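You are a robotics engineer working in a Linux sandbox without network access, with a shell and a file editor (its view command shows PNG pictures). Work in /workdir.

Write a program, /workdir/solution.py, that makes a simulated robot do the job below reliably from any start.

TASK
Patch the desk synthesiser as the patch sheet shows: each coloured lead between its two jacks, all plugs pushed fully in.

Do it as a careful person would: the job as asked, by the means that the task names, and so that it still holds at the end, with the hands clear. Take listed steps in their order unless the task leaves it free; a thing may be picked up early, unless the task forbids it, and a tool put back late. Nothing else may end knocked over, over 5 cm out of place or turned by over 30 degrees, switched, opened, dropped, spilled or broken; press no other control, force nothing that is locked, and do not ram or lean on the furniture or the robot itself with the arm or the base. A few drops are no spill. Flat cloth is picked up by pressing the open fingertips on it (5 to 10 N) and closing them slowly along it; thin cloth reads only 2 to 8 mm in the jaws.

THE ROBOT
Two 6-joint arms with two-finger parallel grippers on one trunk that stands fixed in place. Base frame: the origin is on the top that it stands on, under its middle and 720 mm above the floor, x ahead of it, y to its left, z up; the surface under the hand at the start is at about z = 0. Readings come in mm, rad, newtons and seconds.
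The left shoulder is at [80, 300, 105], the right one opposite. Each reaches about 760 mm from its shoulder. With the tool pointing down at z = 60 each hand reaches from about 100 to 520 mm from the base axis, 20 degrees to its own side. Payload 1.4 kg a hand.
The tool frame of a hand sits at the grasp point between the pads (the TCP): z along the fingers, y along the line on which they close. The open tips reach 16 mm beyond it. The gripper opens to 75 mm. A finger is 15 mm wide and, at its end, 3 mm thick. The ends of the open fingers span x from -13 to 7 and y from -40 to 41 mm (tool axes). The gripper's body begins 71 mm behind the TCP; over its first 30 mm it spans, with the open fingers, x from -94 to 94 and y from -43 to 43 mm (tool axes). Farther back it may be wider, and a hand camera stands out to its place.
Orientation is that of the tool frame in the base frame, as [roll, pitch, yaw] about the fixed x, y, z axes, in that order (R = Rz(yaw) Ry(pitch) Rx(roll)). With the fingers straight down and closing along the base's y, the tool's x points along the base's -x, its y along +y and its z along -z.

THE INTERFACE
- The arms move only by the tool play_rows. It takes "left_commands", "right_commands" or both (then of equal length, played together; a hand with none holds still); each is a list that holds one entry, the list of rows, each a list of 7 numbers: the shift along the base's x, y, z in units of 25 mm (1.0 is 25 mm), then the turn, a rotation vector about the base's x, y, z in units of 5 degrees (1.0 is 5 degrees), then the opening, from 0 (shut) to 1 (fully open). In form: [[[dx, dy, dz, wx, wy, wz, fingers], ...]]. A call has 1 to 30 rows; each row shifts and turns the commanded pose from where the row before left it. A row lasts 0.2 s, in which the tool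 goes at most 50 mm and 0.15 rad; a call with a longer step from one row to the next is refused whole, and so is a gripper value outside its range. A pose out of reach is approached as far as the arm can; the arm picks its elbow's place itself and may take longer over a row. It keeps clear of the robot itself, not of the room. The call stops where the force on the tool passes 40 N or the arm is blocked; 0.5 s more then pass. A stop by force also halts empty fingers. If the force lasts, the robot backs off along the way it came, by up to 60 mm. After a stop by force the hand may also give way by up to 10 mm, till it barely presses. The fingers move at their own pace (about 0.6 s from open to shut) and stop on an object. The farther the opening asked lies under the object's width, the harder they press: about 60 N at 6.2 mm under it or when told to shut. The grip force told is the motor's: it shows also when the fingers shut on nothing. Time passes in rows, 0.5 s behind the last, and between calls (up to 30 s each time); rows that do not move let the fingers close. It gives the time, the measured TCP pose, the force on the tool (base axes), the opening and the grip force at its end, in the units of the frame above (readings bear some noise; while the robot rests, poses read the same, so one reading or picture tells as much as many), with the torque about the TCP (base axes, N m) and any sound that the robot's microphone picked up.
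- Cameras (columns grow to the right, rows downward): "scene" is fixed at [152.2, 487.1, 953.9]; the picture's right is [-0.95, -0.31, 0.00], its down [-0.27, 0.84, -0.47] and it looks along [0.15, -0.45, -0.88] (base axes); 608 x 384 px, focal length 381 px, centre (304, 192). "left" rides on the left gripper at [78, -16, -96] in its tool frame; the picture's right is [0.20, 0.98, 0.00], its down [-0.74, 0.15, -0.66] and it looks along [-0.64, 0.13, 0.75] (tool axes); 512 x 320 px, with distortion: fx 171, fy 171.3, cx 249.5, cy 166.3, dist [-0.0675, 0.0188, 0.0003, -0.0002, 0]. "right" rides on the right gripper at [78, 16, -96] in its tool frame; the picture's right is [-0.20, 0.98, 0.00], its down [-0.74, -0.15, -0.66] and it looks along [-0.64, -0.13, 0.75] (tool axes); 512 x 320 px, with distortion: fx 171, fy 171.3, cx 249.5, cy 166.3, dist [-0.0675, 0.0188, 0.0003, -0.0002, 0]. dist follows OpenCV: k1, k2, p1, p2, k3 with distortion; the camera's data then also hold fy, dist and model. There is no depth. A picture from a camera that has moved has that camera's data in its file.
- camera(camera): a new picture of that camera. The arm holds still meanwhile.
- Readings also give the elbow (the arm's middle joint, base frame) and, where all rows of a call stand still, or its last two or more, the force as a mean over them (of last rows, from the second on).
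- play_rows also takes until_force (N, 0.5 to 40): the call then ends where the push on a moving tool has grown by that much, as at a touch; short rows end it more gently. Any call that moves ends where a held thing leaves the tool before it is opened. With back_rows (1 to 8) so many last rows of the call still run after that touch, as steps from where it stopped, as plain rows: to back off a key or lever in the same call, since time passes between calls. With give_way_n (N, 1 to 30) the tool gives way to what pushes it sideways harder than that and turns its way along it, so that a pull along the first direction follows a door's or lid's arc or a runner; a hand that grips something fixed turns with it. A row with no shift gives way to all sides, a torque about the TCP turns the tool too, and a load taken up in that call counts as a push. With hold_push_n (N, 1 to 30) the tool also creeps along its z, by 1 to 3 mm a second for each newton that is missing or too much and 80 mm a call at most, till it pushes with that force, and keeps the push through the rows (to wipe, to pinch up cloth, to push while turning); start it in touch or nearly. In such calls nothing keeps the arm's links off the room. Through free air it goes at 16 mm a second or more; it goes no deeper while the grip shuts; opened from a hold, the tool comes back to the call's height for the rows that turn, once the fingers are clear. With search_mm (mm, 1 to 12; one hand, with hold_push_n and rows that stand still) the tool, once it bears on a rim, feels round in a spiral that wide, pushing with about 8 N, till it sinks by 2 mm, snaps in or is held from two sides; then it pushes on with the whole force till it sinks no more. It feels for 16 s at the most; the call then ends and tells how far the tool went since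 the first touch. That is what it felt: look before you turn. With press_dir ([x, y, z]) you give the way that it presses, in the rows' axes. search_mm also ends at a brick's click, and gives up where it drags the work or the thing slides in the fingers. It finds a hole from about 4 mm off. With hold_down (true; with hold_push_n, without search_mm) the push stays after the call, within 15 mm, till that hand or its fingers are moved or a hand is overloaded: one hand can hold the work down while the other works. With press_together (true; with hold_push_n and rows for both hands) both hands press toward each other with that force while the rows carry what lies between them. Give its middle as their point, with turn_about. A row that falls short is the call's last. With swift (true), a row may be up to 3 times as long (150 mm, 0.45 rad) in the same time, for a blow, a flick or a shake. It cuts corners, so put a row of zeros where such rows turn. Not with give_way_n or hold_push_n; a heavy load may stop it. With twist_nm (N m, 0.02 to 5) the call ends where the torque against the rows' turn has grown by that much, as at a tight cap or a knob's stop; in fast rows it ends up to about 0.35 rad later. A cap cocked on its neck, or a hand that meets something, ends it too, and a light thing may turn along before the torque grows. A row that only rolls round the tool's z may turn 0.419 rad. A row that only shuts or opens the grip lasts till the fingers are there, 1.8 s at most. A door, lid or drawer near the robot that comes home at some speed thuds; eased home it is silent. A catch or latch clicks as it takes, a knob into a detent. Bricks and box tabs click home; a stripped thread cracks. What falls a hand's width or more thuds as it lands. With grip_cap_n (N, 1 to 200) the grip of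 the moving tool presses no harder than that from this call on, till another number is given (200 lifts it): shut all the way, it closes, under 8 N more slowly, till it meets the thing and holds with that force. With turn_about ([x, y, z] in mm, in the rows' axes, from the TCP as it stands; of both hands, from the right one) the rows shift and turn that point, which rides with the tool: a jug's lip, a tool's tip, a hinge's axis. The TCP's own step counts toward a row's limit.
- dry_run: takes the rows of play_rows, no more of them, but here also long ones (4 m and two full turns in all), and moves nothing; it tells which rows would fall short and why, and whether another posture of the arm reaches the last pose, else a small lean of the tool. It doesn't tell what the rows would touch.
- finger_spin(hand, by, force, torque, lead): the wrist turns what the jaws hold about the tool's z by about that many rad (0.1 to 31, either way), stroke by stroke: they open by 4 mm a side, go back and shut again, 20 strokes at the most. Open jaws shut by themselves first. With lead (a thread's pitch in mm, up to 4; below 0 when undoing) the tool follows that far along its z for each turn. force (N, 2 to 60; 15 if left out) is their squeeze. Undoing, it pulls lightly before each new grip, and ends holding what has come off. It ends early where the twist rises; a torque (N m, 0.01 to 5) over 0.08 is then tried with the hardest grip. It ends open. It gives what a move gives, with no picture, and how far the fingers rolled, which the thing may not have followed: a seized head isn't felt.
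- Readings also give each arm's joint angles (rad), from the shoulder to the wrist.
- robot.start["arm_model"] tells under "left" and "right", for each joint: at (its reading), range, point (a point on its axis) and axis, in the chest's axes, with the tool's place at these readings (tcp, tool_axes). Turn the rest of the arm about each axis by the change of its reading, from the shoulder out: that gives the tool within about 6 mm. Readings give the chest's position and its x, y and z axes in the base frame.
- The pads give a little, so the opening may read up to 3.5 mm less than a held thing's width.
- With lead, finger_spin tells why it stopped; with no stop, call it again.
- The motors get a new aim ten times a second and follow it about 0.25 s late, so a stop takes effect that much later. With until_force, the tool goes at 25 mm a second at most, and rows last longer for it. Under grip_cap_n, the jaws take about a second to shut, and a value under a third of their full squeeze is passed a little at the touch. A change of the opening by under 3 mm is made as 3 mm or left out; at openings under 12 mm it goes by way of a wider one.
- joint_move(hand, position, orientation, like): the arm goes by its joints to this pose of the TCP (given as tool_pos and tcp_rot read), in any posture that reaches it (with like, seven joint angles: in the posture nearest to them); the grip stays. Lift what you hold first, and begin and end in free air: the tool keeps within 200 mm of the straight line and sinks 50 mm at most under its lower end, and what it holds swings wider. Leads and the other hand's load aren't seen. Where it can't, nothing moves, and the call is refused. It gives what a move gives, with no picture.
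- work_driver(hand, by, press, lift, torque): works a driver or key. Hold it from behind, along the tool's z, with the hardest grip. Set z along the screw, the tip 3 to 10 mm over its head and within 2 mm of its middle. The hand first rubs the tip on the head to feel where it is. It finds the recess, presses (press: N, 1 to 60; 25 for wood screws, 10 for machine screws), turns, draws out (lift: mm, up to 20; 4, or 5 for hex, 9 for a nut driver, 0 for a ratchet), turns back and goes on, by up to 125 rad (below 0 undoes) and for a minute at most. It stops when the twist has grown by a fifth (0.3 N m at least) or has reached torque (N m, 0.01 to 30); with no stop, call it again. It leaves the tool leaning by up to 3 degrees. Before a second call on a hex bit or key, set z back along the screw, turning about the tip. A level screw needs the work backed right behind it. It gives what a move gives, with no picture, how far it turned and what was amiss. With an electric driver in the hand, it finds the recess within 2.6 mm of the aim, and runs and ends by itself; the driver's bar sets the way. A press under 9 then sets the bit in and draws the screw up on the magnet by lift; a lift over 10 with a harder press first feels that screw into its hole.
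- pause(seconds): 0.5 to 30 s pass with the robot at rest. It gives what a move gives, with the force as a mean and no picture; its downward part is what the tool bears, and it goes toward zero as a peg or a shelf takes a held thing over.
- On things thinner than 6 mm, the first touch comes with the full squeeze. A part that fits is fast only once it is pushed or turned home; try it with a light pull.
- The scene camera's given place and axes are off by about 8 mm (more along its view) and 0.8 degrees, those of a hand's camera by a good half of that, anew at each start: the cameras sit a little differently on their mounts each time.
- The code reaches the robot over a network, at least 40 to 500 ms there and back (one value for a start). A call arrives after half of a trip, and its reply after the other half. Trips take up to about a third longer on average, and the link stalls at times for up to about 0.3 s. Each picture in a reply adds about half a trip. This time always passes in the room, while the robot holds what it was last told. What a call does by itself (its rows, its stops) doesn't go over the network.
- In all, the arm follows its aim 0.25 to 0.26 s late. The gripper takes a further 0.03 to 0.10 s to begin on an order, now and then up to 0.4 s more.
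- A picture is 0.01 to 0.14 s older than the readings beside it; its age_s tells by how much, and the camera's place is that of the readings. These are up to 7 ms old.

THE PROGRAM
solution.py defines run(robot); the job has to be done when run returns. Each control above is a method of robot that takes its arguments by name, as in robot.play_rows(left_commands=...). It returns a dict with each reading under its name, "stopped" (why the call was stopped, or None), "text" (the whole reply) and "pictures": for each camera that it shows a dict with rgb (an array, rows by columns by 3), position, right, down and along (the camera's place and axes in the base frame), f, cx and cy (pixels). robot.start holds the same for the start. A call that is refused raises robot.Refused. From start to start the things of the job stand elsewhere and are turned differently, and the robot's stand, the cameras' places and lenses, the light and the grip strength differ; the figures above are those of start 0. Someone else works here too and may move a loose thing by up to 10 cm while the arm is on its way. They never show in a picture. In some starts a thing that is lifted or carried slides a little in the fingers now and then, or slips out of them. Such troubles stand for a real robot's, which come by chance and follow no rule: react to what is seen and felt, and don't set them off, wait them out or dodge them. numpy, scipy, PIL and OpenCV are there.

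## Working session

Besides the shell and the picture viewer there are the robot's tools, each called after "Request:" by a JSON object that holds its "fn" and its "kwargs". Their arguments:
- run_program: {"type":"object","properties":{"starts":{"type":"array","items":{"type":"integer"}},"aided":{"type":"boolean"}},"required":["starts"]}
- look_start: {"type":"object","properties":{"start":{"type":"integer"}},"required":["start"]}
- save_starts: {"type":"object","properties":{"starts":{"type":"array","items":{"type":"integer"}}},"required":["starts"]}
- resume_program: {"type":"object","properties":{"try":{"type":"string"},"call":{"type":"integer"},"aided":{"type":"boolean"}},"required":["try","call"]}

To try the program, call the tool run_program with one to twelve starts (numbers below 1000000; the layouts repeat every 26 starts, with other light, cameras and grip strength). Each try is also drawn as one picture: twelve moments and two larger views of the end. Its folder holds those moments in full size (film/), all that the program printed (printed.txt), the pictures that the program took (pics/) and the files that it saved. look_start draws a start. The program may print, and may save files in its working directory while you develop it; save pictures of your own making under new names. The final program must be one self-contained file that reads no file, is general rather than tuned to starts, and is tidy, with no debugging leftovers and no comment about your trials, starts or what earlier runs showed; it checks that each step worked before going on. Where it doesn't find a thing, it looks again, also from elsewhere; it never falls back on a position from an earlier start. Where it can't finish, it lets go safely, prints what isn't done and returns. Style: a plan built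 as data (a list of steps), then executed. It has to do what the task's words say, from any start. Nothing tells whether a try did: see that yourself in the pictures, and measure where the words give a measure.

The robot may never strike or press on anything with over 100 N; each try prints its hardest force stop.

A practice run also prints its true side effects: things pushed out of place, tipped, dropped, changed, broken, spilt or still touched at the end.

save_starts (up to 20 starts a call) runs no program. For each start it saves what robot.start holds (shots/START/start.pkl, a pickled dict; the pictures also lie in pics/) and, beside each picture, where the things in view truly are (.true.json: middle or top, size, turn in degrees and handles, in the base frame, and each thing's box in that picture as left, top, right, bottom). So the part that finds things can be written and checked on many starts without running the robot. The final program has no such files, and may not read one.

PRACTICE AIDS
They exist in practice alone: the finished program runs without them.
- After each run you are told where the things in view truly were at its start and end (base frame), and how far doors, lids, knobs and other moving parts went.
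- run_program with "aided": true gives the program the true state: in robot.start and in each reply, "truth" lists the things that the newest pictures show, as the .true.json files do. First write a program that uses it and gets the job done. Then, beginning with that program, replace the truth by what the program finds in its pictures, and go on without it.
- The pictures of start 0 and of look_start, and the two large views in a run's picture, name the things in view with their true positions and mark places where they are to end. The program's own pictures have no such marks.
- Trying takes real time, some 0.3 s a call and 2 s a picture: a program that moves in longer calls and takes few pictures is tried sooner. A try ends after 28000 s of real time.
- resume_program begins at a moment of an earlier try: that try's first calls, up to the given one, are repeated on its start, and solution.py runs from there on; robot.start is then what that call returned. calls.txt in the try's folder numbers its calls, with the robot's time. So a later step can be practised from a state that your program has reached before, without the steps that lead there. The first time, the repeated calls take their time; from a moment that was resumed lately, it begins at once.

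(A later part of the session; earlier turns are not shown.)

```bash
cd /workdir && cat src/80_job.py src/90_run.py
```

```text
# ---------------------------------------------------------------- handling the leads

# For each lean of the fingers (degrees), how far (mm) the plug's middle lies ahead of the TCP.
# The first two keep the fingers off the panel when the plug is home; with the others it is only moved elsewhere.
GRIP_AHEAD = {28: 8.0, 21: 9.5, 12: 3.5, 2: 0.5}
LEAN, INSERTING_LEANS = 28, (28, 21)
PANEL_OPENING = 24.0
HOVER, CARRY_HEIGHT = 55.0, 105.0
SURE_SCORE = 0.8
POKES = 5
WORK_HALF_WIDTH = 400.0              # farther from the panel's middle, other things may stand on the desk
CORD_BEND, CORD_SPAN = 150.0, 300.0  # from a plug to the bend of its cord, and to its other plug at the most
CORD_REACH = 420.0                   # from a plug in its jack, along the slack cord, to the other plug at the most
HOME_WITHIN, UNSNAPPED = 2.0, 6.0    # how far (mm) a plug may seem to stand out, and where it rests before the snap
AWKWARD = 7.0                        # the cost of a grasp from which on it may be better to drag the plug by its cord
TIME_LIMIT = 2000.0

Grasp = namedtuple("Grasp", "arm flipped lean roll askew opening", defaults=(0, 0, GRIP_OPENING))
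Choice = namedtuple("Choice", "cost plug grasp jack", defaults=(None, None, None))
Drag = namedtuple("Drag", "cost plug stretch grasp shift", defaults=(None, None, None, None))


def cheapest(options, surcharge, best):
    """The option that costs least with its surcharge, or the best so far. Surcharges are only worked out as needed."""
    for option in sorted(options, key=lambda option: option.cost):
        if option.cost < best.cost:
            cost = option.cost + surcharge(option, best.cost - option.cost)
            if cost < best.cost:
                best = option._replace(cost=cost)
    return best


def lowest_tip(tool, opening):
    return carry(tool, [fingertip(side, opening) for side in (1, -1)])[:, 2].min()


def grasp_pose(plug, grasp):
    """The hand's pose with its fingertips on the desk, either side of a lying plug or stretch of cord."""
    ahead = 0 if grasp.flipped else GRIP_AHEAD[grasp.lean]
    tool = pose(hand_axes(180 * grasp.flipped + grasp.askew, grasp.lean), (-ahead, 0, 0))
    tool = at_height(tool, -PLUG_RADIUS - lowest_tip(tool, 0))
    tool = plug.place @ nudge([0, plug.aside, 0, math.radians(grasp.roll), 0, 0]) @ tool
    return moved(tool, (0, 0, -lowest_tip(tool, grasp.opening)))


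def usual_hold(lean=LEAN):
    """The place of a plug in the tool frame when all has gone as planned."""
    return inverse(grasp_pose(Plug(None, lying(0, 0, 0)), Grasp(None, False, lean))) @ lying(0, 0, 0)


def between_fingers(held):
    """A plug's place in the tool frame once the flat pads have lined it up."""
    axis = unit(held[:3, 0] * (1, 0, 1))
    across = np.array([0.0, np.sign(held[1, 1]), 0.0])
    return pose(np.column_stack([axis, across, np.cross(axis, across)]), held[:3, 3] * (1, 0, 1))


def alike(plug, other):
    return apart(plug.place, other.place) < 15 and plug.place[:3, 0] @ other.place[:3, 0] > 0.9


def trailing(drag, stiffness=1.0):
    """Where a dragged plug comes to rest: behind the hand on a limp cord, carried sideways more on a stiff one."""
    start, held_at = drag.plug.place[:3, 3], drag.stretch.place[:3, 3]
    point, span = start, math.dist(start, held_at)
    for hand in held_at + np.outer(np.linspace(0, 1, 9), drag.shift):
        point = hand + min(span, math.dist(point, hand)) * unit(point - hand)
    point = point + stiffness * min(45 / span, 0.7) * (start + drag.shift - point)
    return lying(*point[:2], heading_of(point - held_at - drag.shift))


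class Job(Bench):
    """Finds the plugs, and takes them to their jacks."""

    def __init__(self, robot):
        super().__init__(robot)
        self.loose = []     # the plugs seen on the desk
        self.tried = []     # places and grasps of earlier picks
        self.poked = {}     # jack: the colour that was last aimed at it
        self.firm = set()   # jacks whose plug snapped, or went no farther
        self.home = {}      # jack: how far its plug seemed to stand out when it was found to be fully in
        self.troubled = False

    @property
    def late(self):
        return max(arm.clock for arm in self.arms) > TIME_LIMIT

    # Finding plugs.

    def viewpoints(self):
        spots = ((-10, 320, 0), (110, 330, 0), (-80, 130, 0), (-90, 300, 35), (-170, 130, 0), (20, 360, 40), (-150, 220, -40))
        for arm in self.arms:
            for x, y, heading in spots:
                for lean, height in ((10, 140), (22, 140), (30, 120)):
                    goal = self.panel @ hand_pose(x, arm.outward * y, height, arm.outward * heading, lean)
                    if arm.reaches(goal) and self.clearance(goal, FULL_OPENING) > 20:
                        yield arm, goal
                        break

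    def is_loose(self, plug, eye):
        """False for what only seems to lie on the desk: a plug in its jack, or something on the case or the sheet."""
        sight = unit(plug.place[:3, 3] - eye)
        for jack, colour in self.seated.items():
            offset = (self.panel @ jack_place(jack, PIN_LENGTH))[:3, 3] - eye
            if colour == plug.colour and np.linalg.norm(np.cross(offset, sight)) < 14:
                return False
        return self.room_at(np.linspace(plug.place[:3, 3], eye, 40)) > -2

    def spot_plugs(self, arm, colours, reach=300):
        """Looks from where the hand is, and updates what is known of the loose plugs. Gives the picture and its plugs."""
        sighting = arm.look()
        picture = PlugPicture(sighting)
        found = [plug for plug in picture.find(colours, arm.tool[:3, 3], reach) if self.is_loose(plug, picture.eye)]
        note('plugs',found=[tuple(p) for p in found],camera=sighting.camera,panel=self.panel,seated=dict(self.seated))
        dbg(arm.side,'sees',*['%s%.2f/%.2f%+d(%d,%d,%d)'%(p.colour[0],p.score,p.clutter,p.aside,*p.place[:2,3],heading_of(p.place[:3,0])) for p in found])
        for colour in colours:
            fresh = [plug for plug in found if plug.colour == colour and plug.score > SURE_SCORE]
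            older = [plug for plug in self.loose if plug.colour == colour
                     and all(apart(plug.place, other.place) > 20 for other in fresh)]
            count = 2 - list(self.seated.values()).count(colour)
            self.loose = [plug for plug in self.loose if plug.colour != colour] + (fresh + older)[:count]
        return picture, found

    def viewpoints_near(self, place):
        return sorted(self.viewpoints(), key=lambda view: apart(view[1] @ pose(None, (-20, 0, 100)), place))

    def visit(self, arm, goal):
        self.use(arm)
        self.rise(arm, CARRY_HEIGHT)
        arm.fingers = FULL_OPENING
        arm.travel(goal)

    def survey(self):
        """Looks over the desk until both plugs of every colour are known."""
        viewpoints = list(self.viewpoints())
        per_arm = [[view for view in viewpoints if view[0] is arm] for arm in self.arms[::-1]]
        for arm, goal in [view for start in (0, 2) for views in per_arm for view in views[start:start + 2]]:
            if all(sum(plug.colour == colour for plug in self.loose) == 2 for colour in self.patch):
                return
            self.visit(arm, goal)
            self.spot_plugs(arm, self.patch)

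    def search(self, colour, jack):
        """Looks for loose plugs of the colour, first where one was last seen.

        An unclear one counts only near the synthesiser, and only after two views have agreed on it or all have failed.
        """
        hints = [plug.place for plug in self.loose if plug.colour == colour] or [self.panel @ jack_place(jack, -60)]
        unclear = []
        for arm, goal in self.viewpoints_near(hints[0]):
            self.visit(arm, goal)
            _, found = self.spot_plugs(arm, [colour])
            clear = [plug for plug in found if plug.score > SURE_SCORE]
            found = [plug for plug in found if self.sideways(plug.place) < WORK_HALF_WIDTH]
            agreed = [plug for plug in found if any(alike(plug, other) for other in unclear) and not self.grasps_tried(plug)]
            if clear or agreed:
                return clear or agreed
            unclear += found
        if not unclear:
            raise Trouble(f"no {colour} plug was found")
        return unclear

    # Choosing how to take a plug.

    def jack_roll(self, arm, jack, lean=LEAN):
        """The least roll with which the hand can put a plug into the jack, or None."""
        for roll in (0, 10, -10, 20, -20, 30, -30):
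            goals = [self.panel @ jack_place(jack, depth, roll) @ inverse(usual_hold(lean))
                     for depth in (-STAND_OFF, PIN_LENGTH + 25)]
            if arm.reaches(*goals, at_height(goals[0], CARRY_HEIGHT)):
                return roll
        return None

    def jack_for(self, arm, jack):
        """Where an arm takes a plug: to its jack, else to a spare one for the other arm to take over, else None."""
        if self.jack_roll(arm, jack) is not None:
            return jack
        taken = set(self.seated).union(*self.patch.values())
        spares = sorted(set(range(len(JACK_NAMES))) - taken, key=lambda spare: abs(spare - jack))
        return next((spare for spare in spares if all(self.jack_roll(other, spare) is not None for other in self.arms)), None)

    def grasp_gap(self, plug, grasp):
        """How far (mm) the hand stays from other things in a grasp. Minus infinity rules the grasp out."""
        poses = [moved(grasp_pose(plug, grasp), (0, 0, up)) for up in (0, HOVER)]
        gap = min(self.clearance(tool, grasp.opening) for tool in poses)
        return gap if gap > 3 and grasp.arm.reaches(*poses) else -math.inf

    def crowding(self, choice, _):
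        return min(self.grasp_gap(choice.plug, choice.grasp) - 12, 0) ** 2 / 36

    def grasps_tried(self, plug):
        return [grasp for place, grasp in self.tried if apart(place, plug.place) < 15]

    def targets(self, jack):
        """For each arm and lean with which a plug can go straight into a jack: that jack, and what it costs."""
        targets = {}
        for arm, lean in product(self.arms, INSERTING_LEANS):
            target = self.jack_for(arm, jack)
            roll = None if target is None else self.jack_roll(arm, target, lean)
            if roll is not None:
                targets[arm, False, lean] = target, abs(roll) / 25 + 3 * (target != jack) + 0.5 * (lean != LEAN)
        return targets

    def choose(self, plugs, targets, limit=math.inf):
        """The plug and the grasp that promise the least trouble.

        The plug nearer to the case goes first, since the cord would drag it against the case.
        """
        inner = min(plugs, key=lambda plug: self.case_distance(plug.place[:3, 3]))
        options = []
        for plug in plugs:
            earlier = self.grasps_tried(plug)
            own = 10 * plug.clutter + 20 * max(SURE_SCORE - plug.score, 0) + 2 * len(earlier) + 0.6 * (plug is not inner)
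            for arm, flipped, lean, roll in product(self.arms, (False, True), GRIP_AHEAD, (0, 12, -12, 24, -24)):
                grasp = Grasp(arm, flipped, lean, roll)
                target, onward = targets.get((arm, flipped, lean), (None, 4))
                cost = (own + onward + earlier.count(grasp) + (roll / 18) ** 2 + 2 * flipped + (LEAN - lean) / 20
                        - arm.outward * plug.place[1, 3] / 1000)
                options.append(Choice(cost, plug, grasp, target))
        return cheapest(options, self.crowding, Choice(limit))

    # Picking up and laying down.

    def hover(self, plug, grasp):
        """Brings the open hand above a plug or stretch of cord, ready for a grasp."""
        arm, goal = grasp.arm, moved(grasp_pose(plug, grasp), (0, 0, HOVER))
        self.tried.append((plug.place, grasp))
        self.use(arm)
        self.rise(arm, CARRY_HEIGHT)
        arm.fingers = grasp.opening
        arm.travel(*[each for each in (at_height(goal, CARRY_HEIGHT), goal) if arm.reaches(each)])

    def touch_down(self, arm, goal):
        """Lowers the hand until the desk stops it."""
        arm.shift(moved(goal, (0, 0, 13)))
        if arm.tool[2, 3] - goal[2, 3] < 26:
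            arm.note_slack()
            for deeper, lag in ((0, 7), (7, 4), (12, 4)):
                arm.lead_through([arm.reading_for(moved(goal, (0, 0, -deeper))) @ arm.slack], 5)
                if arm.tool[2, 3] - goal[2, 3] + deeper > lag:
                    break
        dbg('touch',lowest_tip(arm.tool,arm.opening),arm.force)
        if lowest_tip(arm.tool, arm.opening) > 6.5:
            raise Trouble(f"something is in the {arm.side} fingers' way")

    def close_on(self, plug, grasp):
        """Sets the fingertips on the desk either side of a plug or cord and closes them. Gives the desk's height there."""
        arm, goal = grasp.arm, grasp_pose(plug, grasp)
        self.touch_down(arm, goal)
        if np.any(np.abs((arm.tool[:3, 3] - goal[:3, 3]) @ plug.place[:3, :2]) > (3, 4)):
            arm.shift(moved(arm.tool, (0, 0, 10)))
            self.touch_down(arm, goal)
        desk = np.clip(lowest_tip(arm.tool, arm.opening), -2, 2)
        dbg('down',(arm.tool[:3, 3] - goal[:3, 3]) @ plug.place[:3, :3],desk)
        if abs(grasp.roll) > 15:  # the lower fingertip leaves the desk as it closes
            arm.grip(min(17, grasp.opening))
            arm.lead_through([moved(arm.aim, (0, 0, -4))], 5)
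        arm.grip(0)
        return desk

    def forget(self, plug):
        """Drops a plug from those known to lie on the desk. The lead's other plug may have moved with it."""
        self.loose = [other._replace(score=0) if other.colour == plug.colour else other for other in self.loose
                      if other.colour != plug.colour or apart(other.place, plug.place) > 9]

    def pick(self, plug, grasp):
        """Takes a plug off the desk. Gives its place in the tool frame, or None if it doesn't lie as thought."""
        arm = grasp.arm
        self.hover(plug, grasp)
        picture, found = self.spot_plugs(arm, [plug.colour], 130)
        near = min((other for other in found if alike(plug, other)), default=None,
                   key=lambda other: other.clutter - other.score)
        if near is None:
            self.loose = [other for other in self.loose if apart(other.place, plug.place) > 9]
        if near is None or near.clutter > max(plug.clutter + 0.2, 0.5) or self.grasp_gap(near, grasp) < 0:
            return None
        height = self.close_on(near, grasp) + 1  # the closing pads lift the plug a little
        self.forget(near)
        if not arm.holds_plug:
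            raise Trouble(f"the fingers closed to {arm.opening} mm, not on the {plug.colour} plug")
        sight = near.place[:3, 3] - picture.eye
        return between_fingers(inverse(arm.tool) @ moved(near.place, sight * height / sight[2]))

    def choose_stretch(self, arm, plug, stretches):
        """The stretch of a plug's cord that an arm grips best, with the grasp."""
< truncated lines 286-420 >
...d plug on a clear spot from which a hand can take it straight to its jack."""
        takers = [Grasp(other, False, LEAN) for other in self.arms if self.jack_for(other, jack) is not None]
        usable = []
        for cost, place, natural in self.laying_spots((arm.tool @ held)[:3, 3], plug):
            tool = place @ inverse(held)
            if len(usable) == 12 or cost > 12:
                break
            if self.clearance(tool, GRIP_OPENING) > 10 and arm.reaches(tool, at_height(tool, CARRY_HEIGHT)) and any(
                    all(self.grasp_gap(Plug(plug.colour, each), grasp) > 15 for each in (place, natural)) for grasp in takers):
                usable.append((cost, place, tool))
        if not usable:
            raise Trouble(f"there is no spot to lay the {plug.colour} plug down")
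        self.carry_to(arm, plug.colour, usable[0][2])
        picture = PlugPicture(arm.look())
        _, place, tool = min(usable, key=lambda spot: spot[0] + 30 * picture.leads(carry(spot[1], PLUG_ROOM)).mean())
        dbg('lay',place[:2,3],heading_of(place[:3,0]))
        arm.travel(at_height(tool, CARRY_HEIGHT), moved(tool, (0, 0, 25)), step=20)
        arm.shift(moved(tool, (0, 0, -1)))
        arm.grip(GRIP_OPENING)
        arm.travel(moved(tool, (0, 0, HOVER)), step=15)
        self.loose.insert(0, Plug(plug.colour, place))

    # Inserting.

    def check_hold(self, arm, colour, held, picture):
        """The plug's place in the fingers as the picture shows it, or None where it has slid too far."""
        place = arm.tool @ held
        upward = np.cross(unit(place[:3, 3] - picture.eye), place[:3, 1])
        values, score = picture.fit(colour, lambda values: moved(place, values @ [upward, place[:3, 1]]),
                                    np.zeros(2), (1.5, 1), np.array([3, 0.7]))
        fitted = held @ pose(None, (values[0] / (upward @ place[:3, 0]), 0, 0))
        dbg('hold',values,score,arm.opening)
        note('hold',held=held,fit=fitted,mount=arm.mount,tool=arm.tool,colour=colour)
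        return fitted if score > 0.6 and abs(values[0]) < 4.5 and abs(values[1]) < 1.5 else None

    def release(self, insertion):
        """Eases off, opens and lifts the fingers clear of the plug."""
        arm = insertion.arm
        insertion.ease()
        arm.grip(PANEL_OPENING)
        arm.travel(insertion.clear_of(arm.tool), at_height(insertion.goal(-STAND_OFF), CARRY_HEIGHT), step=15)

    def insert(self, arm, colour, held, jack):
        """Takes the held plug to its jack and pushes it in. Tells whether it got in."""
        lean = min(INSERTING_LEANS, key=lambda lean: np.linalg.norm(usual_hold(lean)[:3, 0] - held[:3, 0]))
        roll = self.jack_roll(arm, jack, lean)
        if roll is None:
            return False
        insertion = Insertion(arm, held, jack, roll, self.panel)
        self.carry_to(arm, colour, insertion.goal(-STAND_OFF))
        _, insertion.panel = self.sight_panel(arm)
        above = at_height(insertion.goal(-STAND_OFF), CARRY_HEIGHT)
        arm.travel(*[above] * (apart(above, arm.tool) > 15), insertion.goal(-STAND_OFF), step=15)
        sighting, insertion.panel = self.sight_panel(arm)
        insertion.held = self.check_hold(arm, colour, held, PlugPicture(sighting))
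        misses = []
        while insertion.held is not None and arm.holds_plug and len(misses) < POKES:
            self.poked[jack] = self.seated[jack] = colour
            snapped = insertion.poke(likeliest_hole(misses))
            if not snapped:
                _, panel = self.sight_panel(arm)
                dbg('stuck',insertion.tip(panel))
                if insertion.tip(panel)[0] < 5:
                    insertion.meet_panel(panel)
                    misses.append((insertion.aside, insertion.tip(panel)[1:]))
                    insertion.ease(-11)
                    del self.seated[jack]
                    continue
            if insertion.push_home(18, 21, snapped=snapped):
                self.firm.add(jack)
            self.release(insertion)
            return True
        if not arm.holds_plug:
            raise Trouble(f"the {colour} plug slipped out of the fingers")
        return False

    def vacate(self, jack):
        self.seated.pop(jack, None)
        self.firm.discard(jack)
        self.home.pop(jack, None)

    def grip_in_jack(self, arm, jack, out):
        """Grips the plug that stands so far (mm) out of a jack."""
        self.look_at_jack(arm, jack, 0)
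        insertion = Insertion(arm, usual_hold(), jack, self.jack_roll(arm, jack) or 0, self.sight_panel(arm)[1])
        arm.travel(insertion.clear_of(insertion.goal(PIN_LENGTH - out)), step=15)
        _, insertion.panel = self.sight_panel(arm)
        for _ in range(2):
            arm.shift(insertion.goal(PIN_LENGTH - out))
        arm.grip(0)
        arm.note_slack()
        _, insertion.panel = self.sight_panel(arm)
        insertion.held = between_fingers(inverse(arm.tool) @ insertion.panel @ jack_place(jack, PIN_LENGTH - out))
        dbg('gripped',arm.opening,insertion.held[:3,3],usual_hold()[:3,3])
        if not arm.holds_plug:
            if arm.opening < 9:
                self.vacate(jack)
                self.poked.pop(jack, None)
            self.release(insertion)
            raise Trouble(f"the fingers found no plug in {JACK_NAMES[jack]}")
        return insertion

    def reseat(self, jack, out):
        """Pushes home a plug that stands out of its jack. One that is past the snap needs less force."""
        insertion = self.grip_in_jack(self.arm_for(jack), jack, out)
        insertion.push_home(*(15, 18, 21, 24)[:1 if jack in self.firm and out < UNSNAPPED - 1.5 else 4])
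        self.firm.add(jack)
        self.release(insertion)

    def replug(self, old, out, jack):
        """Takes a plug out of a jack and puts it into the same or another one."""
        arm, colour = self.arm_for(jack), self.seated[old]
        insertion = self.grip_in_jack(arm, old, out)
        if not insertion.pull_out():
            self.release(insertion)
            raise Trouble(f"the plug didn't come out of {JACK_NAMES[old]}")
        self.vacate(old)
        self.poked.pop(old, None)
        if not self.insert(arm, colour, insertion.held, jack):
            self.lay_down(arm, Plug(colour, arm.tool @ insertion.held), insertion.held, jack)

    # Checking.

    def arm_for(self, jack):
        arms = [arm for arm in self.arms if self.jack_roll(arm, jack) is not None]
        if not arms:
            raise Trouble(f"no hand reaches {JACK_NAMES[jack]}")
        return max(arms, key=lambda arm: arm.outward * carry(self.panel, jack_point(jack))[1])

    def look_at_jack(self, arm, jack, aside):
        """Brings the hand above the jack, or so far (mm) to the arm's own side of that."""
        self.use(arm)
        self.rise(arm, CARRY_HEIGHT)
        place = jack_place(jack, -STAND_OFF, self.jack_roll(arm, jack) or 0, (arm.outward * aside, 0))
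        goal = at_height(self.panel @ place @ inverse(usual_hold()), CARRY_HEIGHT)
        arm.fingers = PANEL_OPENING
        if apart(goal, arm.tool) > 10 and arm.reaches(goal):
            arm.travel(goal)

    def seating(self, picture, panel, jack):
        """How far (mm) the jack's plug stands out: infinite if it is gone, None if the picture doesn't tell."""
        colour = self.seated[jack]

        def placing(values):
            return panel @ jack_place(jack, PIN_LENGTH - values[0], 0, (values[1], 0))

        fits = [picture.fit(colour, placing, np.array([out, 0.0]), (3, 1), np.array([10, 1])) for out in (0, 8)]
        values, score = max(fits, key=lambda fit: fit[1])
        dbg('seating',jack,values,score)
        if score > 0.78 and abs(values[1]) < 3:
            return values[0]
        body = carry(placing((0, 0)), patch_of(range(-13, 0), range(-4, 5), 0))
        return math.inf if picture.sample(picture.maps[colour], body, 1).mean() < 0.15 else None

    def inspect(self, arm, jacks):
        """What one picture from where the hand is tells of the jacks' plugs."""
        sighting, panel = self.sight_panel(arm)
        picture = PlugPicture(sighting)
        return [self.seating(picture, panel, jack) for jack in jacks]

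    def stands_out(self, jack):
        """How far (mm) a jack's plug stands out, infinite if it is gone. Looks from more sides where needed."""
        arm = self.busy if self.jack_roll(self.busy, jack) is not None else self.arm_for(jack)
        verdicts = []
        for aside in (0, 40, -30):
            self.look_at_jack(arm, jack, aside)
            verdicts += self.inspect(arm, [jack])
            if verdicts[-1] not in (None, math.inf):
                return verdicts[-1]
        return math.inf if verdicts.count(math.inf) > 1 else 0 if jack in self.firm else UNSNAPPED

    def check_all(self):
        """Looks along the panel and forgets that a plug is home where it doesn't look so."""
        for first in range(0, len(JACK_NAMES), 3):
            jacks = [jack for jack in range(first, first + 3) if jack in self.home]
            if jacks:
                arm = self.arm_for(first + 1)
                self.look_at_jack(arm, first + 1, 0)
                for jack, out in zip(jacks, self.inspect(arm, jacks)):
                    allowed = max(HOME_WITHIN, self.home[jack] + 0.7)
                    if (out is None or out > allowed) and self.stands_out(jack) > allowed:
                        del self.home[jack]

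    # Putting it together.

    def fetch(self, colour, jack):
        """Takes a plug off the desk and puts it into a jack, or else moves it to where it is easier to take."""
        plugs = [plug for plug in self.loose if plug.colour == colour and plug.score > SURE_SCORE
                 and len(self.grasps_tried(plug)) < 3] or self.search(colour, jack)
        cost, plug, grasp, target = self.choose(plugs, self.targets(jack))
        clearest = max(plugs, key=lambda plug: plug.score - 0.05 * len(self.grasps_tried(plug)))
        if cost > AWKWARD and self.drag(plug or clearest, jack, cost):
            return
        if plug is None:
            raise Trouble(f"no hand can take the {colour} plug")
        dbg('take',colour,plug.place[:2,3],heading_of(plug.place[:3,0]),grasp.arm.side,grasp[1:],cost,target)
        held = self.pick(plug, grasp)
        if held is not None:
            self.lift(grasp.arm, plug)
            if target is None or not self.insert(grasp.arm, colour, held, target):
                self.lay_down(grasp.arm, plug, held, jack)

    def connect(self, colour, jack):
        """Looks and acts in turn until a plug of the colour is seen to be home in the jack."""
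        self.seated.update({other: colour for other in self.poked if self.poked[other] == colour
                            and (other == jack or other not in self.patch[colour])})
        pushes = 0
        for _ in range(8):
            spares = [other for other in self.seated if self.seated[other] == colour and other not in self.patch[colour]]
            now = next((other for other in [jack] + spares if other in self.seated), None)
            out = math.inf if now is None else self.stands_out(now)
            if now == jack and out <= HOME_WITHIN + min(pushes, 1):
                self.home[jack] = out
                return
            if self.late:
                break
            if now is None:
                self.fetch(colour, jack)
            elif out == math.inf:
                self.vacate(now)
            elif now == jack and pushes < 2:
                pushes += 1
                self.reseat(jack, out)
            else:
                pushes = 0
                self.replug(now, out, jack)
        raise Trouble(f"the {colour} plug didn't go into {JACK_NAMES[jack]}")

    def let_go(self):
        """After a trouble: stops pressing, sets down what a hand carries, opens it and lifts it."""
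        self.troubled = False
        for arm in self.arms:
            arm.relax()
            low = at_height(arm.tool, 25)
            if arm.holds_plug and arm.tool[2, 3] > 60 and self.clearance(low, GRIP_OPENING) > 5 and arm.reaches(low):
                arm.travel(low, step=15)
            if arm.fingers < PANEL_OPENING:
                arm.grip(PANEL_OPENING)
            self.rise(arm, CARRY_HEIGHT)

    def connections(self):
        """The colours and jacks in a good order: leads that lie near the panel and uncovered first."""
        def rank(colour):
            plugs = [plug for plug in self.loose if plug.colour == colour]
            return min((10 * max(plug.clutter - 0.15, 0) + (2 - len(plugs)) / 4
                        + math.dist(plug.place[:3, 3], carry(self.panel, (-100, 0, 0))) / 500 for plug in plugs), default=3)

        order = []
        for colour in sorted(self.patch, key=rank):
            side = sum(carry(inverse(self.panel), plug.place[:3, 3])[1] for plug in self.loose if plug.colour == colour)
            order += [(colour, jack) for jack in sorted(self.patch[colour], reverse=bool(side < 0))]
        return [(colour, jack) for colour, jack in order if jack not in self.home]
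# ---------------------------------------------------------------- the plan

Step = namedtuple("Step", "name action arguments")


def preparing_plan(job):
    plan = [Step(f"park the {arm.side} arm", job.park, (arm,)) for arm in job.arms]
    for arm in job.arms:
        plan += [Step(f"measure the {arm.side} fingers", job.measure_fingers, (arm,)),
                 Step(f"measure the {arm.side} arm", job.measure_arm, (arm,))]
    return plan + [Step("read the sheet", job.read_sheet, ()), Step("look over the desk", job.survey, ())]


def patching_plan(job):
    """A step for each plug that isn't home yet."""
    return [Step(f"{colour} lead into {JACK_NAMES[jack]}", job.connect, (colour, jack))
            for colour, jack in job.connections()]


def attempt(job, step, tries=3):
    """Carries out a step, letting go and beginning anew after a trouble. Tells whether it worked."""
    for count in range(tries):
        try:
            dbg('STEP',step.name)
            if job.troubled:
                job.let_go()
            step.action(*step.arguments)
            return True
        except Trouble as trouble:
            print(f"{step.name}: {trouble}")
            job.troubled = True
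    return False


def run(robot):
    job = Job(robot)
    undone = next(([step] for step in preparing_plan(job) if not attempt(job, step)), [])
    if not undone:
        for _ in range(3):
            for step in patching_plan(job) + [Step("check all plugs", job.check_all, ())]:
                if not job.late:
                    attempt(job, step)
            undone = patching_plan(job)
            if not undone:
                break
    for arm in job.arms:
        attempt(job, Step(f"clear the {arm.side} hand", job.park, (arm,)))
    print("Not done: " + "; ".join(step.name for step in undone) if undone else "The synthesiser is patched.")
```

```bash
cd /workdir && sed -n 283,425p src/80_job.py
```

```text
    def choose_stretch(self, arm, plug, stretches):
        """The stretch of a plug's cord that an arm grips best, with the grasp."""
        options = []
        for stretch in stretches:
            own = 8 * stretch.clutter + apart(stretch.place, plug.place) / 70 + len(self.grasps_tried(stretch))
            options += [Choice(own + lean / 30 + abs(roll) / 20 + abs(askew) / 35, stretch,
                               Grasp(arm, flipped, lean, roll, askew, CORD_OPENING + abs(askew) / 4))
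                        for flipped, lean, roll, askew in product((False, True), GRIP_AHEAD, (0, 20, -20), (0, 25, -25, 50, -50))]
        return cheapest(options, self.crowding, Choice(9))

    def plan_drag(self, plugs, targets, picture, limit):
        """Where to grip a plug's cord and which way to drag it, so that the plug ends where it is easy to take."""
        tether = self.tether(plugs[0].colour)

        def outcome(drag, allowed):
            tool, end = moved(grasp_pose(drag.stretch, drag.grasp), drag.shift), trailing(drag)
            if (apart(end, drag.plug.place) < 20 or self.clearance(tool, GRIP_OPENING) < 10
                    or self.sideways(tool) > max(self.sideways(drag.stretch.place) + 50, WORK_HALF_WIDTH)
                    or tether is not None and math.dist(tool[:3, 3], tether) + apart(tool, end) > CORD_REACH
                    or not drag.grasp.arm.reaches(tool, moved(tool, (0, 0, HOVER)))):
                return math.inf
            swept, clutter = picture.in_the_way(drag.plug.place, end)
            cost = 8 * swept + max(60 - self.case_distance(end[:3, 3]), 0) / 20
            for place in (end, trailing(drag, 0), trailing(drag, 1.4)):
                limit = min(3 * (allowed - cost) + 0.1, 12)
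                cost += self.choose([Plug(drag.plug.colour, place, 1, 2 * clutter)], targets, limit).cost / 3
            return cost

        options = []
        for plug, arm in product(plugs, self.arms):
            cost, stretch, grasp, _ = self.choose_stretch(arm, plug, picture.cord_of(plug))
            options += [Drag(cost + 0.5 + length / 100 + abs(turn) / 120, plug, stretch, grasp,
                             -length * about_z(turn) @ stretch.place[:3, 0])
                        for length, turn in product((55, 85, 120), range(-120, 121, 30)) if stretch]
        return cheapest(options, outcome, Drag(limit))

    def drag(self, plug, jack, limit):
        """Drags an awkward plug into the open by its cord, if that costs less than the limit. Tells whether it did."""
        self.tried.append((plug.place, None))
        for arm, goal in self.viewpoints_near(plug.place @ pose(None, (-80, 0, 0)))[:4]:
            self.visit(arm, goal)
            picture, found = self.spot_plugs(arm, [plug.colour])
            plugs = [other for other in found if other.score > SURE_SCORE and apart(other.place, plug.place) < 30]
            drag = self.plan_drag(plugs or [plug], self.targets(jack), picture, limit)
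            if drag.plug:
                break
        else:
            return False
        _, plug, stretch, grasp, shift = drag
        arm = grasp.arm
        dbg('drag',plug.colour,plug.place[:2,3],heading_of(plug.place[:3,0]),'at',stretch.place[:2,3],heading_of(stretch.place[:3,0]),arm.side,grasp[1:],shift,'to',trailing(drag)[:2,3],heading_of(trailing(drag)[:3,0]),drag.cost)
        self.hover(stretch, grasp)
        stretch = PlugPicture(arm.look()).stretch_behind(plug.colour, stretch.place @ pose(None, (CORD_STEP, 0, 0)), 7)
        dbg('stretch',stretch.place[:2,3],heading_of(stretch.place[:3,0]),*stretch[2:])
        if stretch.score < 0.5 or self.grasp_gap(stretch, grasp) < 0:
            raise Trouble(f"the {plug.colour} cord doesn't lie as thought")
        self.close_on(stretch, grasp)
        dbg('cord held',arm.opening)
        self.forget(plug)
        self.loose.insert(0, Plug(plug.colour, trailing(drag)))
        start = moved(arm.tool, (0, 0, 12))
        arm.travel(start, moved(start, shift), step=12)
        arm.grip(GRIP_OPENING)
        arm.travel(moved(start, shift + (0, 0, HOVER - 12)), step=15)
        return True

    def tether(self, colour):
        """Where the cord leaves the colour's other plug, if that is in a jack. Else None."""
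        return next((carry(self.panel, jack_point(jack) - (50, 0, 0))
                     for jack, other in self.seated.items() if other == colour), None)

    def carry_by(self, arm, colour, route, step):
        """Carries a plug by way of those poses that the arm reaches, and to the last one in any case."""
        arm.travel(*[goal for goal in route[:-1] if arm.reaches(goal)], route[-1], step=step)
        if not arm.holds_plug:
            raise Trouble(f"the {colour} plug slipped out of the fingers")

    def lift(self, arm, plug):
        """Lifts a plug just taken. A cord that may lie on the case is hoisted until it hangs beside it."""
        colour, tether, start = plug.colour, self.tether(plug.colour), arm.tool
        slack = -plug.place[:3, 0] if tether is None else unit((tether - start[:3, 3]) * (1, 1, 0))
        lifted = moved(start, (0, 0, 45) + 8 * slack)
        if not arm.reaches(lifted) or self.clearance(lifted, arm.opening) < 10:
            lifted = moved(start, (0, 0, HOVER))
        self.carry_by(arm, colour, [lifted], 12)
        ends = [plug] + [other for other in self.loose if other.colour == colour]
        cord = np.vstack([carry(end.place, np.outer(np.arange(60, 210, 20), (-1, 0, 0))) for end in ends])
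        if tether is None and self.case_distance(cord).min() < -12:
            x, y, _ = carry(inverse(self.panel), start[:3, 3])
            y = math.copysign(max(abs(y), CASE_HALF_WIDTH + 80), y)
            dbg('hoist',x,y)
            self.carry_by(arm, colour, [at_height(lifted, CARRY_HEIGHT), self.panel @ hand_pose(min(x, 90), y, 290, 0, 60),
                                        self.panel @ hand_pose(-40, y, 220, 0, 45),
                                        self.panel @ hand_pose(-55, y - math.copysign(30, y), CARRY_HEIGHT, 0, LEAN)], 18)

    def carry_to(self, arm, colour, goal):
        """Carries a plug to above a pose, round the case's corner where that is in the way.

        From far back it goes round higher up, so that a cord which runs past the corner isn't drawn under it.
        """
        self.rise(arm, 65)
        start = arm.tool
        here, there = carry(inverse(self.panel), [start[:3, 3], goal[:3, 3]])
        side = CASE_HALF_WIDTH + 50
        route = [at_height(goal, CARRY_HEIGHT)]
        if here[0] > -50 and abs(there[1]) < side:
            lane = pose(goal[:3, :3], carry(self.panel, (-50, np.clip(here[1], -side, side), CARRY_HEIGHT)))
            higher = 0 if self.tether(colour) is None else 100 * ramp(here[0], 60, 140)
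            lanes = [moved(lane, (0, 0, up)) @ nudge([0, 0, 0, 0, -up / 350, 0]) for up in (higher, 100)]
            route = [moved(at_height(start, CARRY_HEIGHT), 0.25 * (lane - start)[:3, 3] * (1, 1, 0)),
                     next((each for each in lanes if arm.reaches(each)), lane)] + route
        self.carry_by(arm, colour, route, 22)

    def laying_spots(self, here, plug):
        """Places for a held plug at which its cord trails behind it, with the heading that the cord favours."""
        tether = self.tether(plug.colour)
        bend = carry(plug.place, (-CORD_BEND, 0, 0))
        if tether is not None:
            bend = (here + tether) / 2 - CORD_BEND * self.panel[:3, 0]
        elif math.dist(bend[:2], here[:2]) > CORD_BEND:
            bend = here + CORD_BEND * unit(bend - here)
        own_y = carry(inverse(self.panel), here)[1]
        spots = []
        for x, y in product(range(-190, 111, 30), range(-330, 331, 30)):
            point = carry(self.panel, (x, y, PLUG_RADIUS))
            if (self.case_distance(point) > 65 and math.dist(point[:2], bend[:2]) > 0.6 * CORD_BEND
                    and (x < -60 or y * own_y > CASE_HALF_WIDTH ** 2)
                    and (tether is None or math.dist(point, tether) < CORD_SPAN)):
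                natural = heading_of(point - bend)
                for turn in (0, 25, -25, 50, -50, 80, -80):
                    cost = (abs(turn) / 25 + (wrap(natural + turn) / 55) ** 2 + math.dist(point, here) / 150
                            + sum(apart(place, pose(None, point)) < 40 for place, _ in self.tried))
                    spots.append((cost, lying(*point[:2], natural + turn), lying(*point[:2], natural)))
        return sorted(spots, key=lambda spot: spot[0])

    def lay_down(self, arm, plug, held, jack):
        """Lays a held plug on a clear spot from which a hand can take it straight to its jack."""
        takers = [Grasp(other, False, LEAN) for other in self.arms if self.jack_for(other, jack) is not None]
        usable = []
        for cost, place, natural in self.laying_spots((arm.tool @ held)[:3, 3], plug):
            tool = place @ inverse(held)
            if len(usable) == 12 or cost > 12:
```

```bash
cd /workdir && cat src/40_plugs.py; cat exp/holds6.py; cat exp/devlog.py
```

```text
# ---------------------------------------------------------------- plugs in a picture
# Plug frame: origin in the middle of the plug, x toward the pin's tip.

HUES = {"red": (-30, 9), "orange": (9, 29), "yellow": (29, 80), "green": (88, 168), "blue": (180, 262)}
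PLUG_RADIUS, PLUG_SHOULDER, PLUG_TIP = 6.0, 11.5, 25.5
CORD_RADIUS, CORD_STEP = 2.0, 10.0
GRIP_OPENING, CORD_OPENING = 28.0, 15.0  # of the fingers, when they come down about a plug or a cord
PLUG_PROFILE = ((-60, 2), (-25.5, 2), (-25, 2.5), (-13.5, 4), (-13, PLUG_RADIUS), (PLUG_SHOULDER, PLUG_RADIUS))
ALONG, ACROSS = np.meshgrid(np.arange(-42.0, 33), np.arange(-11.0, 12))
BODY = (ALONG[0] > -11) & (ALONG[0] < 9)
DISC = cv2.getStructuringElement(cv2.MORPH_ELLIPSE, (7, 7))

# clutter tells how much lead is in the fingers' way when they come down so far (mm) aside of the plug.
Plug = namedtuple("Plug", "colour place score clutter aside", defaults=(0, 0, 0))


def hue_and_strength(rgb, white):
    """Hue (degrees), chroma and saturation, with the given colour taken as neutral."""
    balanced = (rgb * (white.mean() / white)).astype(np.float32)
    hue = (cv2.cvtColor(balanced, cv2.COLOR_RGB2HSV)[..., 0] + 60) % 360 - 60
    chroma = np.ptp(balanced, axis=-1)
    return hue, chroma, chroma / (balanced.max(-1) + 8)


def colour_maps(view):
    """For each lead's colour, how surely (0 to 1) each pixel has it. The desk near the camera counts as neutral."""
    rgb = blur(view.rgb.astype(np.float32), 0.6)
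    near = rgb[:len(rgb) * 2 // 5].reshape(-1, 3) + 1
    plain = near[(np.ptp(near, axis=1) < 0.4 * near.max(1)) & (near.max(1) < 190)]
    white = np.median(plain[plain.sum(1) >= np.median(plain.sum(1))], 0) if len(plain) > 500 else np.ones(3)
    hue, chroma, strength = hue_and_strength(rgb, white)
    maps = {}
    for colour, (low, high) in HUES.items():
        faint, full = (0.33, 0.62) if high < 90 else (0.14, 0.4)
        inside = ramp(np.minimum(hue - low, high - hue), -2.5, 2.5)
        share = chroma / (cv2.dilate(chroma * inside, DISC) + 1)
        maps[colour] = inside * np.minimum(ramp(strength, faint, full), ramp(share, 0.2, 0.62))
    return maps


@lru_cache(None)
def plug_outline(slant, pixel):
    """The plug's silhouette on the plane through its axis, and each cell's weight.

    slant is the cotangent of the angle between the axis and the line of sight, pixel a pixel's size (mm).
    """
    stations = np.arange(-60, PLUG_SHOULDER + 0.1, 0.5)
    radii = np.interp(stations, *np.transpose(PLUG_PROFILE))
    stretch = math.hypot(1, slant)
    along = (ALONG[..., None] - stations) / (radii * slant + 0.3)
    across = ACROSS[..., None] / (radii + 0.3)
    reach = np.hypot(along, across) + 1e-6
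    slope = np.hypot(along * stretch / (radii * slant + 0.3), across / (radii + 0.3)) / reach + 1e-6
    gap = ((reach - 1) / slope).min(-1)
    weight = (gap < 3 + pixel) * np.clip((ALONG + 36 + 3 * slant) / 14, 0, 1)
    return 1 / (1 + np.exp(np.clip(gap / (0.35 * pixel), -30, 30))), weight


def likeness(model, seen, weight):
    """The weighted correlation of two pictures."""
    weight = (weight / weight.sum()).ravel()
    model, seen = model.ravel() - weight @ model.ravel(), seen.ravel() - weight @ seen.ravel()
    return weight @ (model * seen) / math.sqrt(weight @ model ** 2 * (weight @ seen ** 2 + 0.01))


def plug_match(view, image, hidden, place):
    """How well (up to 1) a colour's map shows a plug's outline at a place in the camera's frame.

    A side on which the lead's other plug touches it is left out.
    The second figure also asks that the body is thicker than a cord and that the lead ends there.
    """
    centre, axis = place[:3, 3], place[:3, 0]
    sight = unit(centre)
    side = np.cross(axis, sight)
    sine = max(np.linalg.norm(side), 0.3)
    pixel = np.linalg.norm(centre) * sight[2] ** 1.3 / view.focal[0] if sight[2] > 0.2 else 3
    model, weight = plug_outline(round(20 * math.sqrt(1 - sine ** 2) / sine) / 20, max(round(4 * pixel), 2) / 4)
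    points = centre + ALONG[..., None] * axis + ACROSS[..., None] * unit(side)
    seen, shown = view.sample(image, points)
    seen = seen * shown
    covered = view.sample(hidden, points)[0]
    weight = weight * (1 - 0.7 * covered)
    match = likeness(model, seen, weight)
    for way in (1, -1):
        out = way * ACROSS[:, 0]
        twin = seen[out > 7][:, BODY].mean() - seen[out > 3][:, ALONG[0] < -28].mean(1).min()
        if twin > 0.5:
            match = max(match, likeness(model, seen, weight * (out < PLUG_RADIUS)[:, None]) - 0.24 + 0.2 * twin)
    body = (seen + covered * model)[2:-2, BODY].sum(0).mean()
    beyond = seen[3:-3, ALONG[0] > PLUG_SHOULDER].sum(0).min()
    return match, match - 0.3 * beyond / max(body, 5) - 0.04 * max(10 - body, 0)


def lying(x, y, heading):
    """The place of a plug that lies on the desk."""
    angle = math.radians(heading)
    return pose([[math.cos(angle), -math.sin(angle), 0], [math.sin(angle), math.cos(angle), 0], [0, 0, 1]],
                (x, y, PLUG_RADIUS))


def patch_of(along, across, up):
    """A level grid of points."""
    return np.stack(np.broadcast_arrays(np.asarray(along, float)[:, None], across, up), -1)


PLUG_ROOM = patch_of(range(-30, 30, 2), range(-22, 23, 2), -4)  # the part of the desk that a plug and the fingers need


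def climb(score, start, steps):
    """The values near the start that give the highest score."""
    start, steps = np.array(start, float), np.array(steps, float)
    best = minimize(lambda scaled: -score(start + scaled * steps), np.zeros(len(start)), method="Nelder-Mead",
                    options={"initial_simplex": np.vstack([np.zeros(len(start)), np.eye(len(start))]) - 0.25,
                             "xatol": 0.08, "fatol": 1e-3, "maxfev": 120})
    return start + best.x * steps


def overlap(plug, other):
    """Whether two findings can't both be plugs."""
    ahead, aside, _ = carry(inverse(other.place), plug.place[:3, 3])
    return abs(ahead) < 20 and abs(aside) < 8


class PlugPicture:
    """A picture, sorted by the leads' colours. Places are given in the base frame."""

    def __init__(self, sighting):
        self.view, self.eye, self.to_camera = sighting.view, sighting.camera[:3, 3], inverse(sighting.camera)
        self.maps = colour_maps(self.view)
        self.coloured = np.minimum(sum(self.maps.values()), 1)
        self.others = {colour: np.maximum(self.coloured - image, 0) for colour, image in self.maps.items()}

    def sample(self, image, points, unseen=0.0):
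        values, shown = self.view.sample(image, carry(self.to_camera, points))
        return np.where(shown, values, unseen)

    def leads(self, points):
        """How much each point of a grid is covered by leads. Unseen points count as a little covered."""
        return self.sample(self.coloured, points, 0.05)

    def match(self, colour, place):
        return plug_match(self.view, self.maps[colour], self.others[colour], self.to_camera @ place)

    def fit(self, colour, placing, start, steps, doubt=np.inf):
        """The values for which the place placing(values) suits the picture, and their score."""
        def score(values):
            return self.match(colour, placing(values))[0] - 0.003 * np.sum(((values - start) / doubt) ** 2)

        values = climb(score, start, steps)
        return values, self.match(colour, placing(values))[1]

    def finger_room(self, place, radius, opening, asides):
        """The clutter either side of a lying plug or cord, and the shift aside (mm) at which it is least.

        A plug in the fingers' way counts much more than a cord.
        """
        across = np.arange(-34, 35)
        cover = self.leads(carry(place, patch_of(range(-26, 17), across, radius - PLUG_RADIUS))).astype(np.float32)
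        thick = cv2.morphologyEx(cover, cv2.MORPH_OPEN, cv2.getStructuringElement(cv2.MORPH_ELLIPSE, (9, 9)))
        options = []
        for aside in asides:
            pads = [(side * across, opening / 2 + side * aside) for side in (1, -1)]
            ways = [(out >= min(radius + 5, pad - 1)) & (out <= pad + 5) for out, pad in pads]
            options.append((float(np.mean([cover[9:-9, way].mean() for way in ways]) + 0.012 * abs(aside)
                                  + 2.5 * max(0, *(thick[9:-9, way].mean() - 0.08 for way in ways))), aside))
        return min(options)

    def fit_lying(self, colour, guess):
        """The plug that lies near a guessed place."""
        values, score = self.fit(colour, lambda values: lying(*values),
                                 np.array([*guess[:2, 3], heading_of(guess[:3, 0])]), (3, 3, 8))
        place = lying(*values)
        beside, aside = self.finger_room(place, PLUG_RADIUS, GRIP_OPENING, (0, 3, -3, 6, -6))
        above = self.sample(self.others[colour], carry(place, patch_of(range(-16, 20), range(-5, 6), 5))).mean()
        return Plug(colour, place, score, beside + 2 * float(above), aside)

    def fit_blob(self, colour, middle):
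        """The plugs that a blob of colour may be: one pointing any way, or two side by side."""
        def ranked(places):
            scored = [(self.match(colour, place)[0], place) for place in places]
            return [place for score, place in sorted(scored, key=lambda each: -each[0]) if score > 0.45]

        places = ranked([lying(*middle, heading) @ pose(None, (ahead, aside, 0))
                         for heading, ahead, aside in product(range(-180, 180, 15), (-9, -3, 4), (-7, 0, 7))])
        plugs = []
        while places and len(plugs) < 3:
            plugs.append(self.fit_lying(colour, places[0]))
            places = [place for place in places if place[:3, 0] @ places[0][:3, 0] < 0.7]
        if plugs:
            best = max(plugs, key=lambda plug: plug.score).place
            twins = ranked([best @ pose(about_z(turn), (ahead, aside, 0))
                            for ahead, aside, turn in product((-10, -3, 3, 10), (-13, 13), (-10, 0, 10))])
            plugs += [self.fit_lying(colour, place) for place in twins[:1]]
        return plugs

    def stretch_behind(self, colour, place, aside):
        """The stretch of cord one step behind a place and up to so far (mm) aside, told like a plug lying there."""
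        options = list(product(range(-aside, aside + 1), range(-24, 25, 4)))
        places = [place @ pose(about_z(turn), (0, shift, 0)) @ pose(None, (-CORD_STEP, 0, 0)) for shift, turn in options]
        lines = patch_of(range(-14, 11, 2), (0, 7, -7), CORD_RADIUS + 1 - PLUG_RADIUS).reshape(-1, 3)
        own = self.sample(self.maps[colour], [carry(each, lines) for each in places])
        cover = own.reshape(len(places), -1, 3).mean(1) @ (1, -0.5, -0.5)
        best = np.argmax(cover - np.abs(options) @ (0.01, 0.004))
        room = self.finger_room(places[best], CORD_RADIUS + 1, CORD_OPENING, (0, 2, -2))
        return Plug(colour, places[best], float(cover[best]), *room)

    def cord_of(self, plug, count=24):
        """The stretches of a lying plug's cord, from the plug on, as far as the picture shows them."""
        stretches = [self.stretch_behind(plug.colour, plug.place @ pose(None, (-2 * CORD_STEP, 0, 0)), 5)]
        while len(stretches) < count and max(stretch.score for stretch in stretches[-4:]) > 0.3:
            stretches.append(self.stretch_behind(plug.colour, stretches[-1].place, 1))
        return [stretch for stretch in stretches[1:] if stretch.score > 0.5]

    def lacks_cord(self, plug):
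        """Whether the picture shows the desk behind a seeming plug, but no thin cord there."""
        shown = self.sample(self.coloured, carry(plug.place, [[(-55, 0, 0)]]), -1).min() >= 0
        return shown and max((stretch.score for stretch in self.cord_of(plug, 6)), default=0) < 0.65

    def in_the_way(self, start, end):
        """How much of other leads a dragged plug meets: at the worst on its way, and around its end."""
        def others(points):
            return self.leads(points) * (np.abs(carry(inverse(start), points)[..., 1]) > PLUG_RADIUS + 3)

        way = np.linspace(*(carry(place, np.outer(range(-20, 12, 2), (1, 0, 0))) for place in (start, end)), 40)
        return others(way).mean(1).max(), others(carry(end, PLUG_ROOM)).mean()

    def find(self, colours, middle, reach):
        """The plugs of the given colours that lie on the desk within reach (mm) of a place, best first."""
        cell = 2.0
        steps = np.arange(-reach - 20, reach + 20, cell)
        desk = patch_of(middle[0] + steps, middle[1] + steps, PLUG_RADIUS)
        near = np.linalg.norm(desk - self.eye, axis=-1) < min(430, 3.2 * self.eye[2])
        near &= np.linalg.norm(desk[..., :2] - middle[:2], axis=-1) < reach
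        plugs = []
        for colour in colours:
            top = self.sample(self.maps[colour], desk)
            bulk = ndimage.maximum_filter(ndimage.distance_transform_edt(top > 0.4), 31) * cell
            thick = (blur(top, 4.5 / cell) - 1.1 * blur(top, 14 / cell)) * near * (bulk < 19)
            peaks = np.argwhere((thick == ndimage.maximum_filter(thick, 7)) & (thick > 0.2))
            for peak in sorted(peaks, key=lambda peak: -thick[tuple(peak)])[:12]:
                plugs += self.fit_blob(colour, desk[tuple(peak)][:2])
        plugs = [plug._replace(score=plug.score - 0.13 * self.lacks_cord(plug)) for plug in plugs if plug.score > 0.65]
        kept = []
        for plug in sorted(plugs, key=lambda plug: -plug.score):
            if plug.score > 0.65 and not any(overlap(plug, other) for other in kept):
                kept.append(plug)
        return kept
exec(open('/workdir/exp/holds5.py').read().split('res={}')[0])
R=[]
for s in D:
    view=View(s['pic']); maps=colour_maps(view); im=maps[s['colour']]; oth=np.maximum(np.minimum(sum(maps.values()),1)-im,0)
    local=inverse(s['mount'])@s['held']; upw=np.cross(unit(local[:3,3]),local[:3,1])
    f=lambda v: match(view,im,oth,moved(local,v@[upw,local[:3,1]]),-6)
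    v=climb(lambda v:f(v)-0.003*np.sum((v/[3,.7])**2),np.zeros(2),(1.5,1))
    e=s['true']-s['est'][:3,3]
    R.append((v[0],v[1],*e,f(v),upw@local[:3,0],int(s['run'][:3])))
R=np.array(R); np.save('/workdir/tmp/h6.npy',R)
import matplotlib; matplotlib.use('Agg'); import matplotlib.pyplot as plt
fig,ax=plt.subplots(1,3,figsize=(16,6)); R=R[R[:,7]>=20]
ax[0].scatter(R[:,2],R[:,4],c=R[:,0],cmap='jet',s=14); ax[0].set_xlabel('x err'); ax[0].set_ylabel('z err')
ax[1].scatter(R[:,0],R[:,4],c=R[:,2],cmap='jet',s=14); ax[1].set_xlabel('perp'); ax[1].set_ylabel('z err')
ax[2].scatter(R[:,0],R[:,2],c=R[:,4],cmap='jet',s=14); ax[2].set_xlabel('perp'); ax[2].set_ylabel('x err')
for a in ax: a.grid()
plt.tight_layout(); plt.savefig('/workdir/tmp/a.png',dpi=80)
print(np.percentile(R[:,6],[0,50,100]),np.percentile(R[:,5],[0,2,50]),np.percentile(R[:,1],[0,2,50,98,100]))
import pickle as _pickle, time as _time, traceback as _tb
class _Log:
    def __init__(s,robot):
        s._r=robot; s.start=robot.start; s.Refused=robot.Refused; s.log=[('start',{},robot.start)]
    def __getattr__(s,name):
        def f(**k):
            r=getattr(s._r,name)(**k); s.log.append((name,k,r)); return r
        return f
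_LOG=None
_OUT=[]
def dbg(*a): _OUT.append(' '.join(str(y) for y in ['[%d]'%(len(_LOG.log)-1)]+[np.round(x,2) if isinstance(x,(np.ndarray,float,np.floating)) else x for x in a]))
_print=print
def print(*a):
    dbg('PRINT',*a); _print(*a)
def note(kind,**k): _LOG.log[-1][2].setdefault('notes',[]).append((kind,k))
_run=run
def run(robot):
    global _LOG
    np.set_printoptions(linewidth=200,suppress=True)
    _LOG=_Log(robot); t=_time.time()
    try: _run(_LOG)
    except Exception: _tb.print_exc(file=__import__('sys').stdout)
    finally:
        open('dbg.txt','w').write('\n'.join(_OUT)+'\n'); _pickle.dump(_LOG.log,open('log.pkl','wb')); print('calls',len(_LOG.log),'real %.0f s'%(_time.time()-t),'cpu %.0f'%_time.process_time())
```

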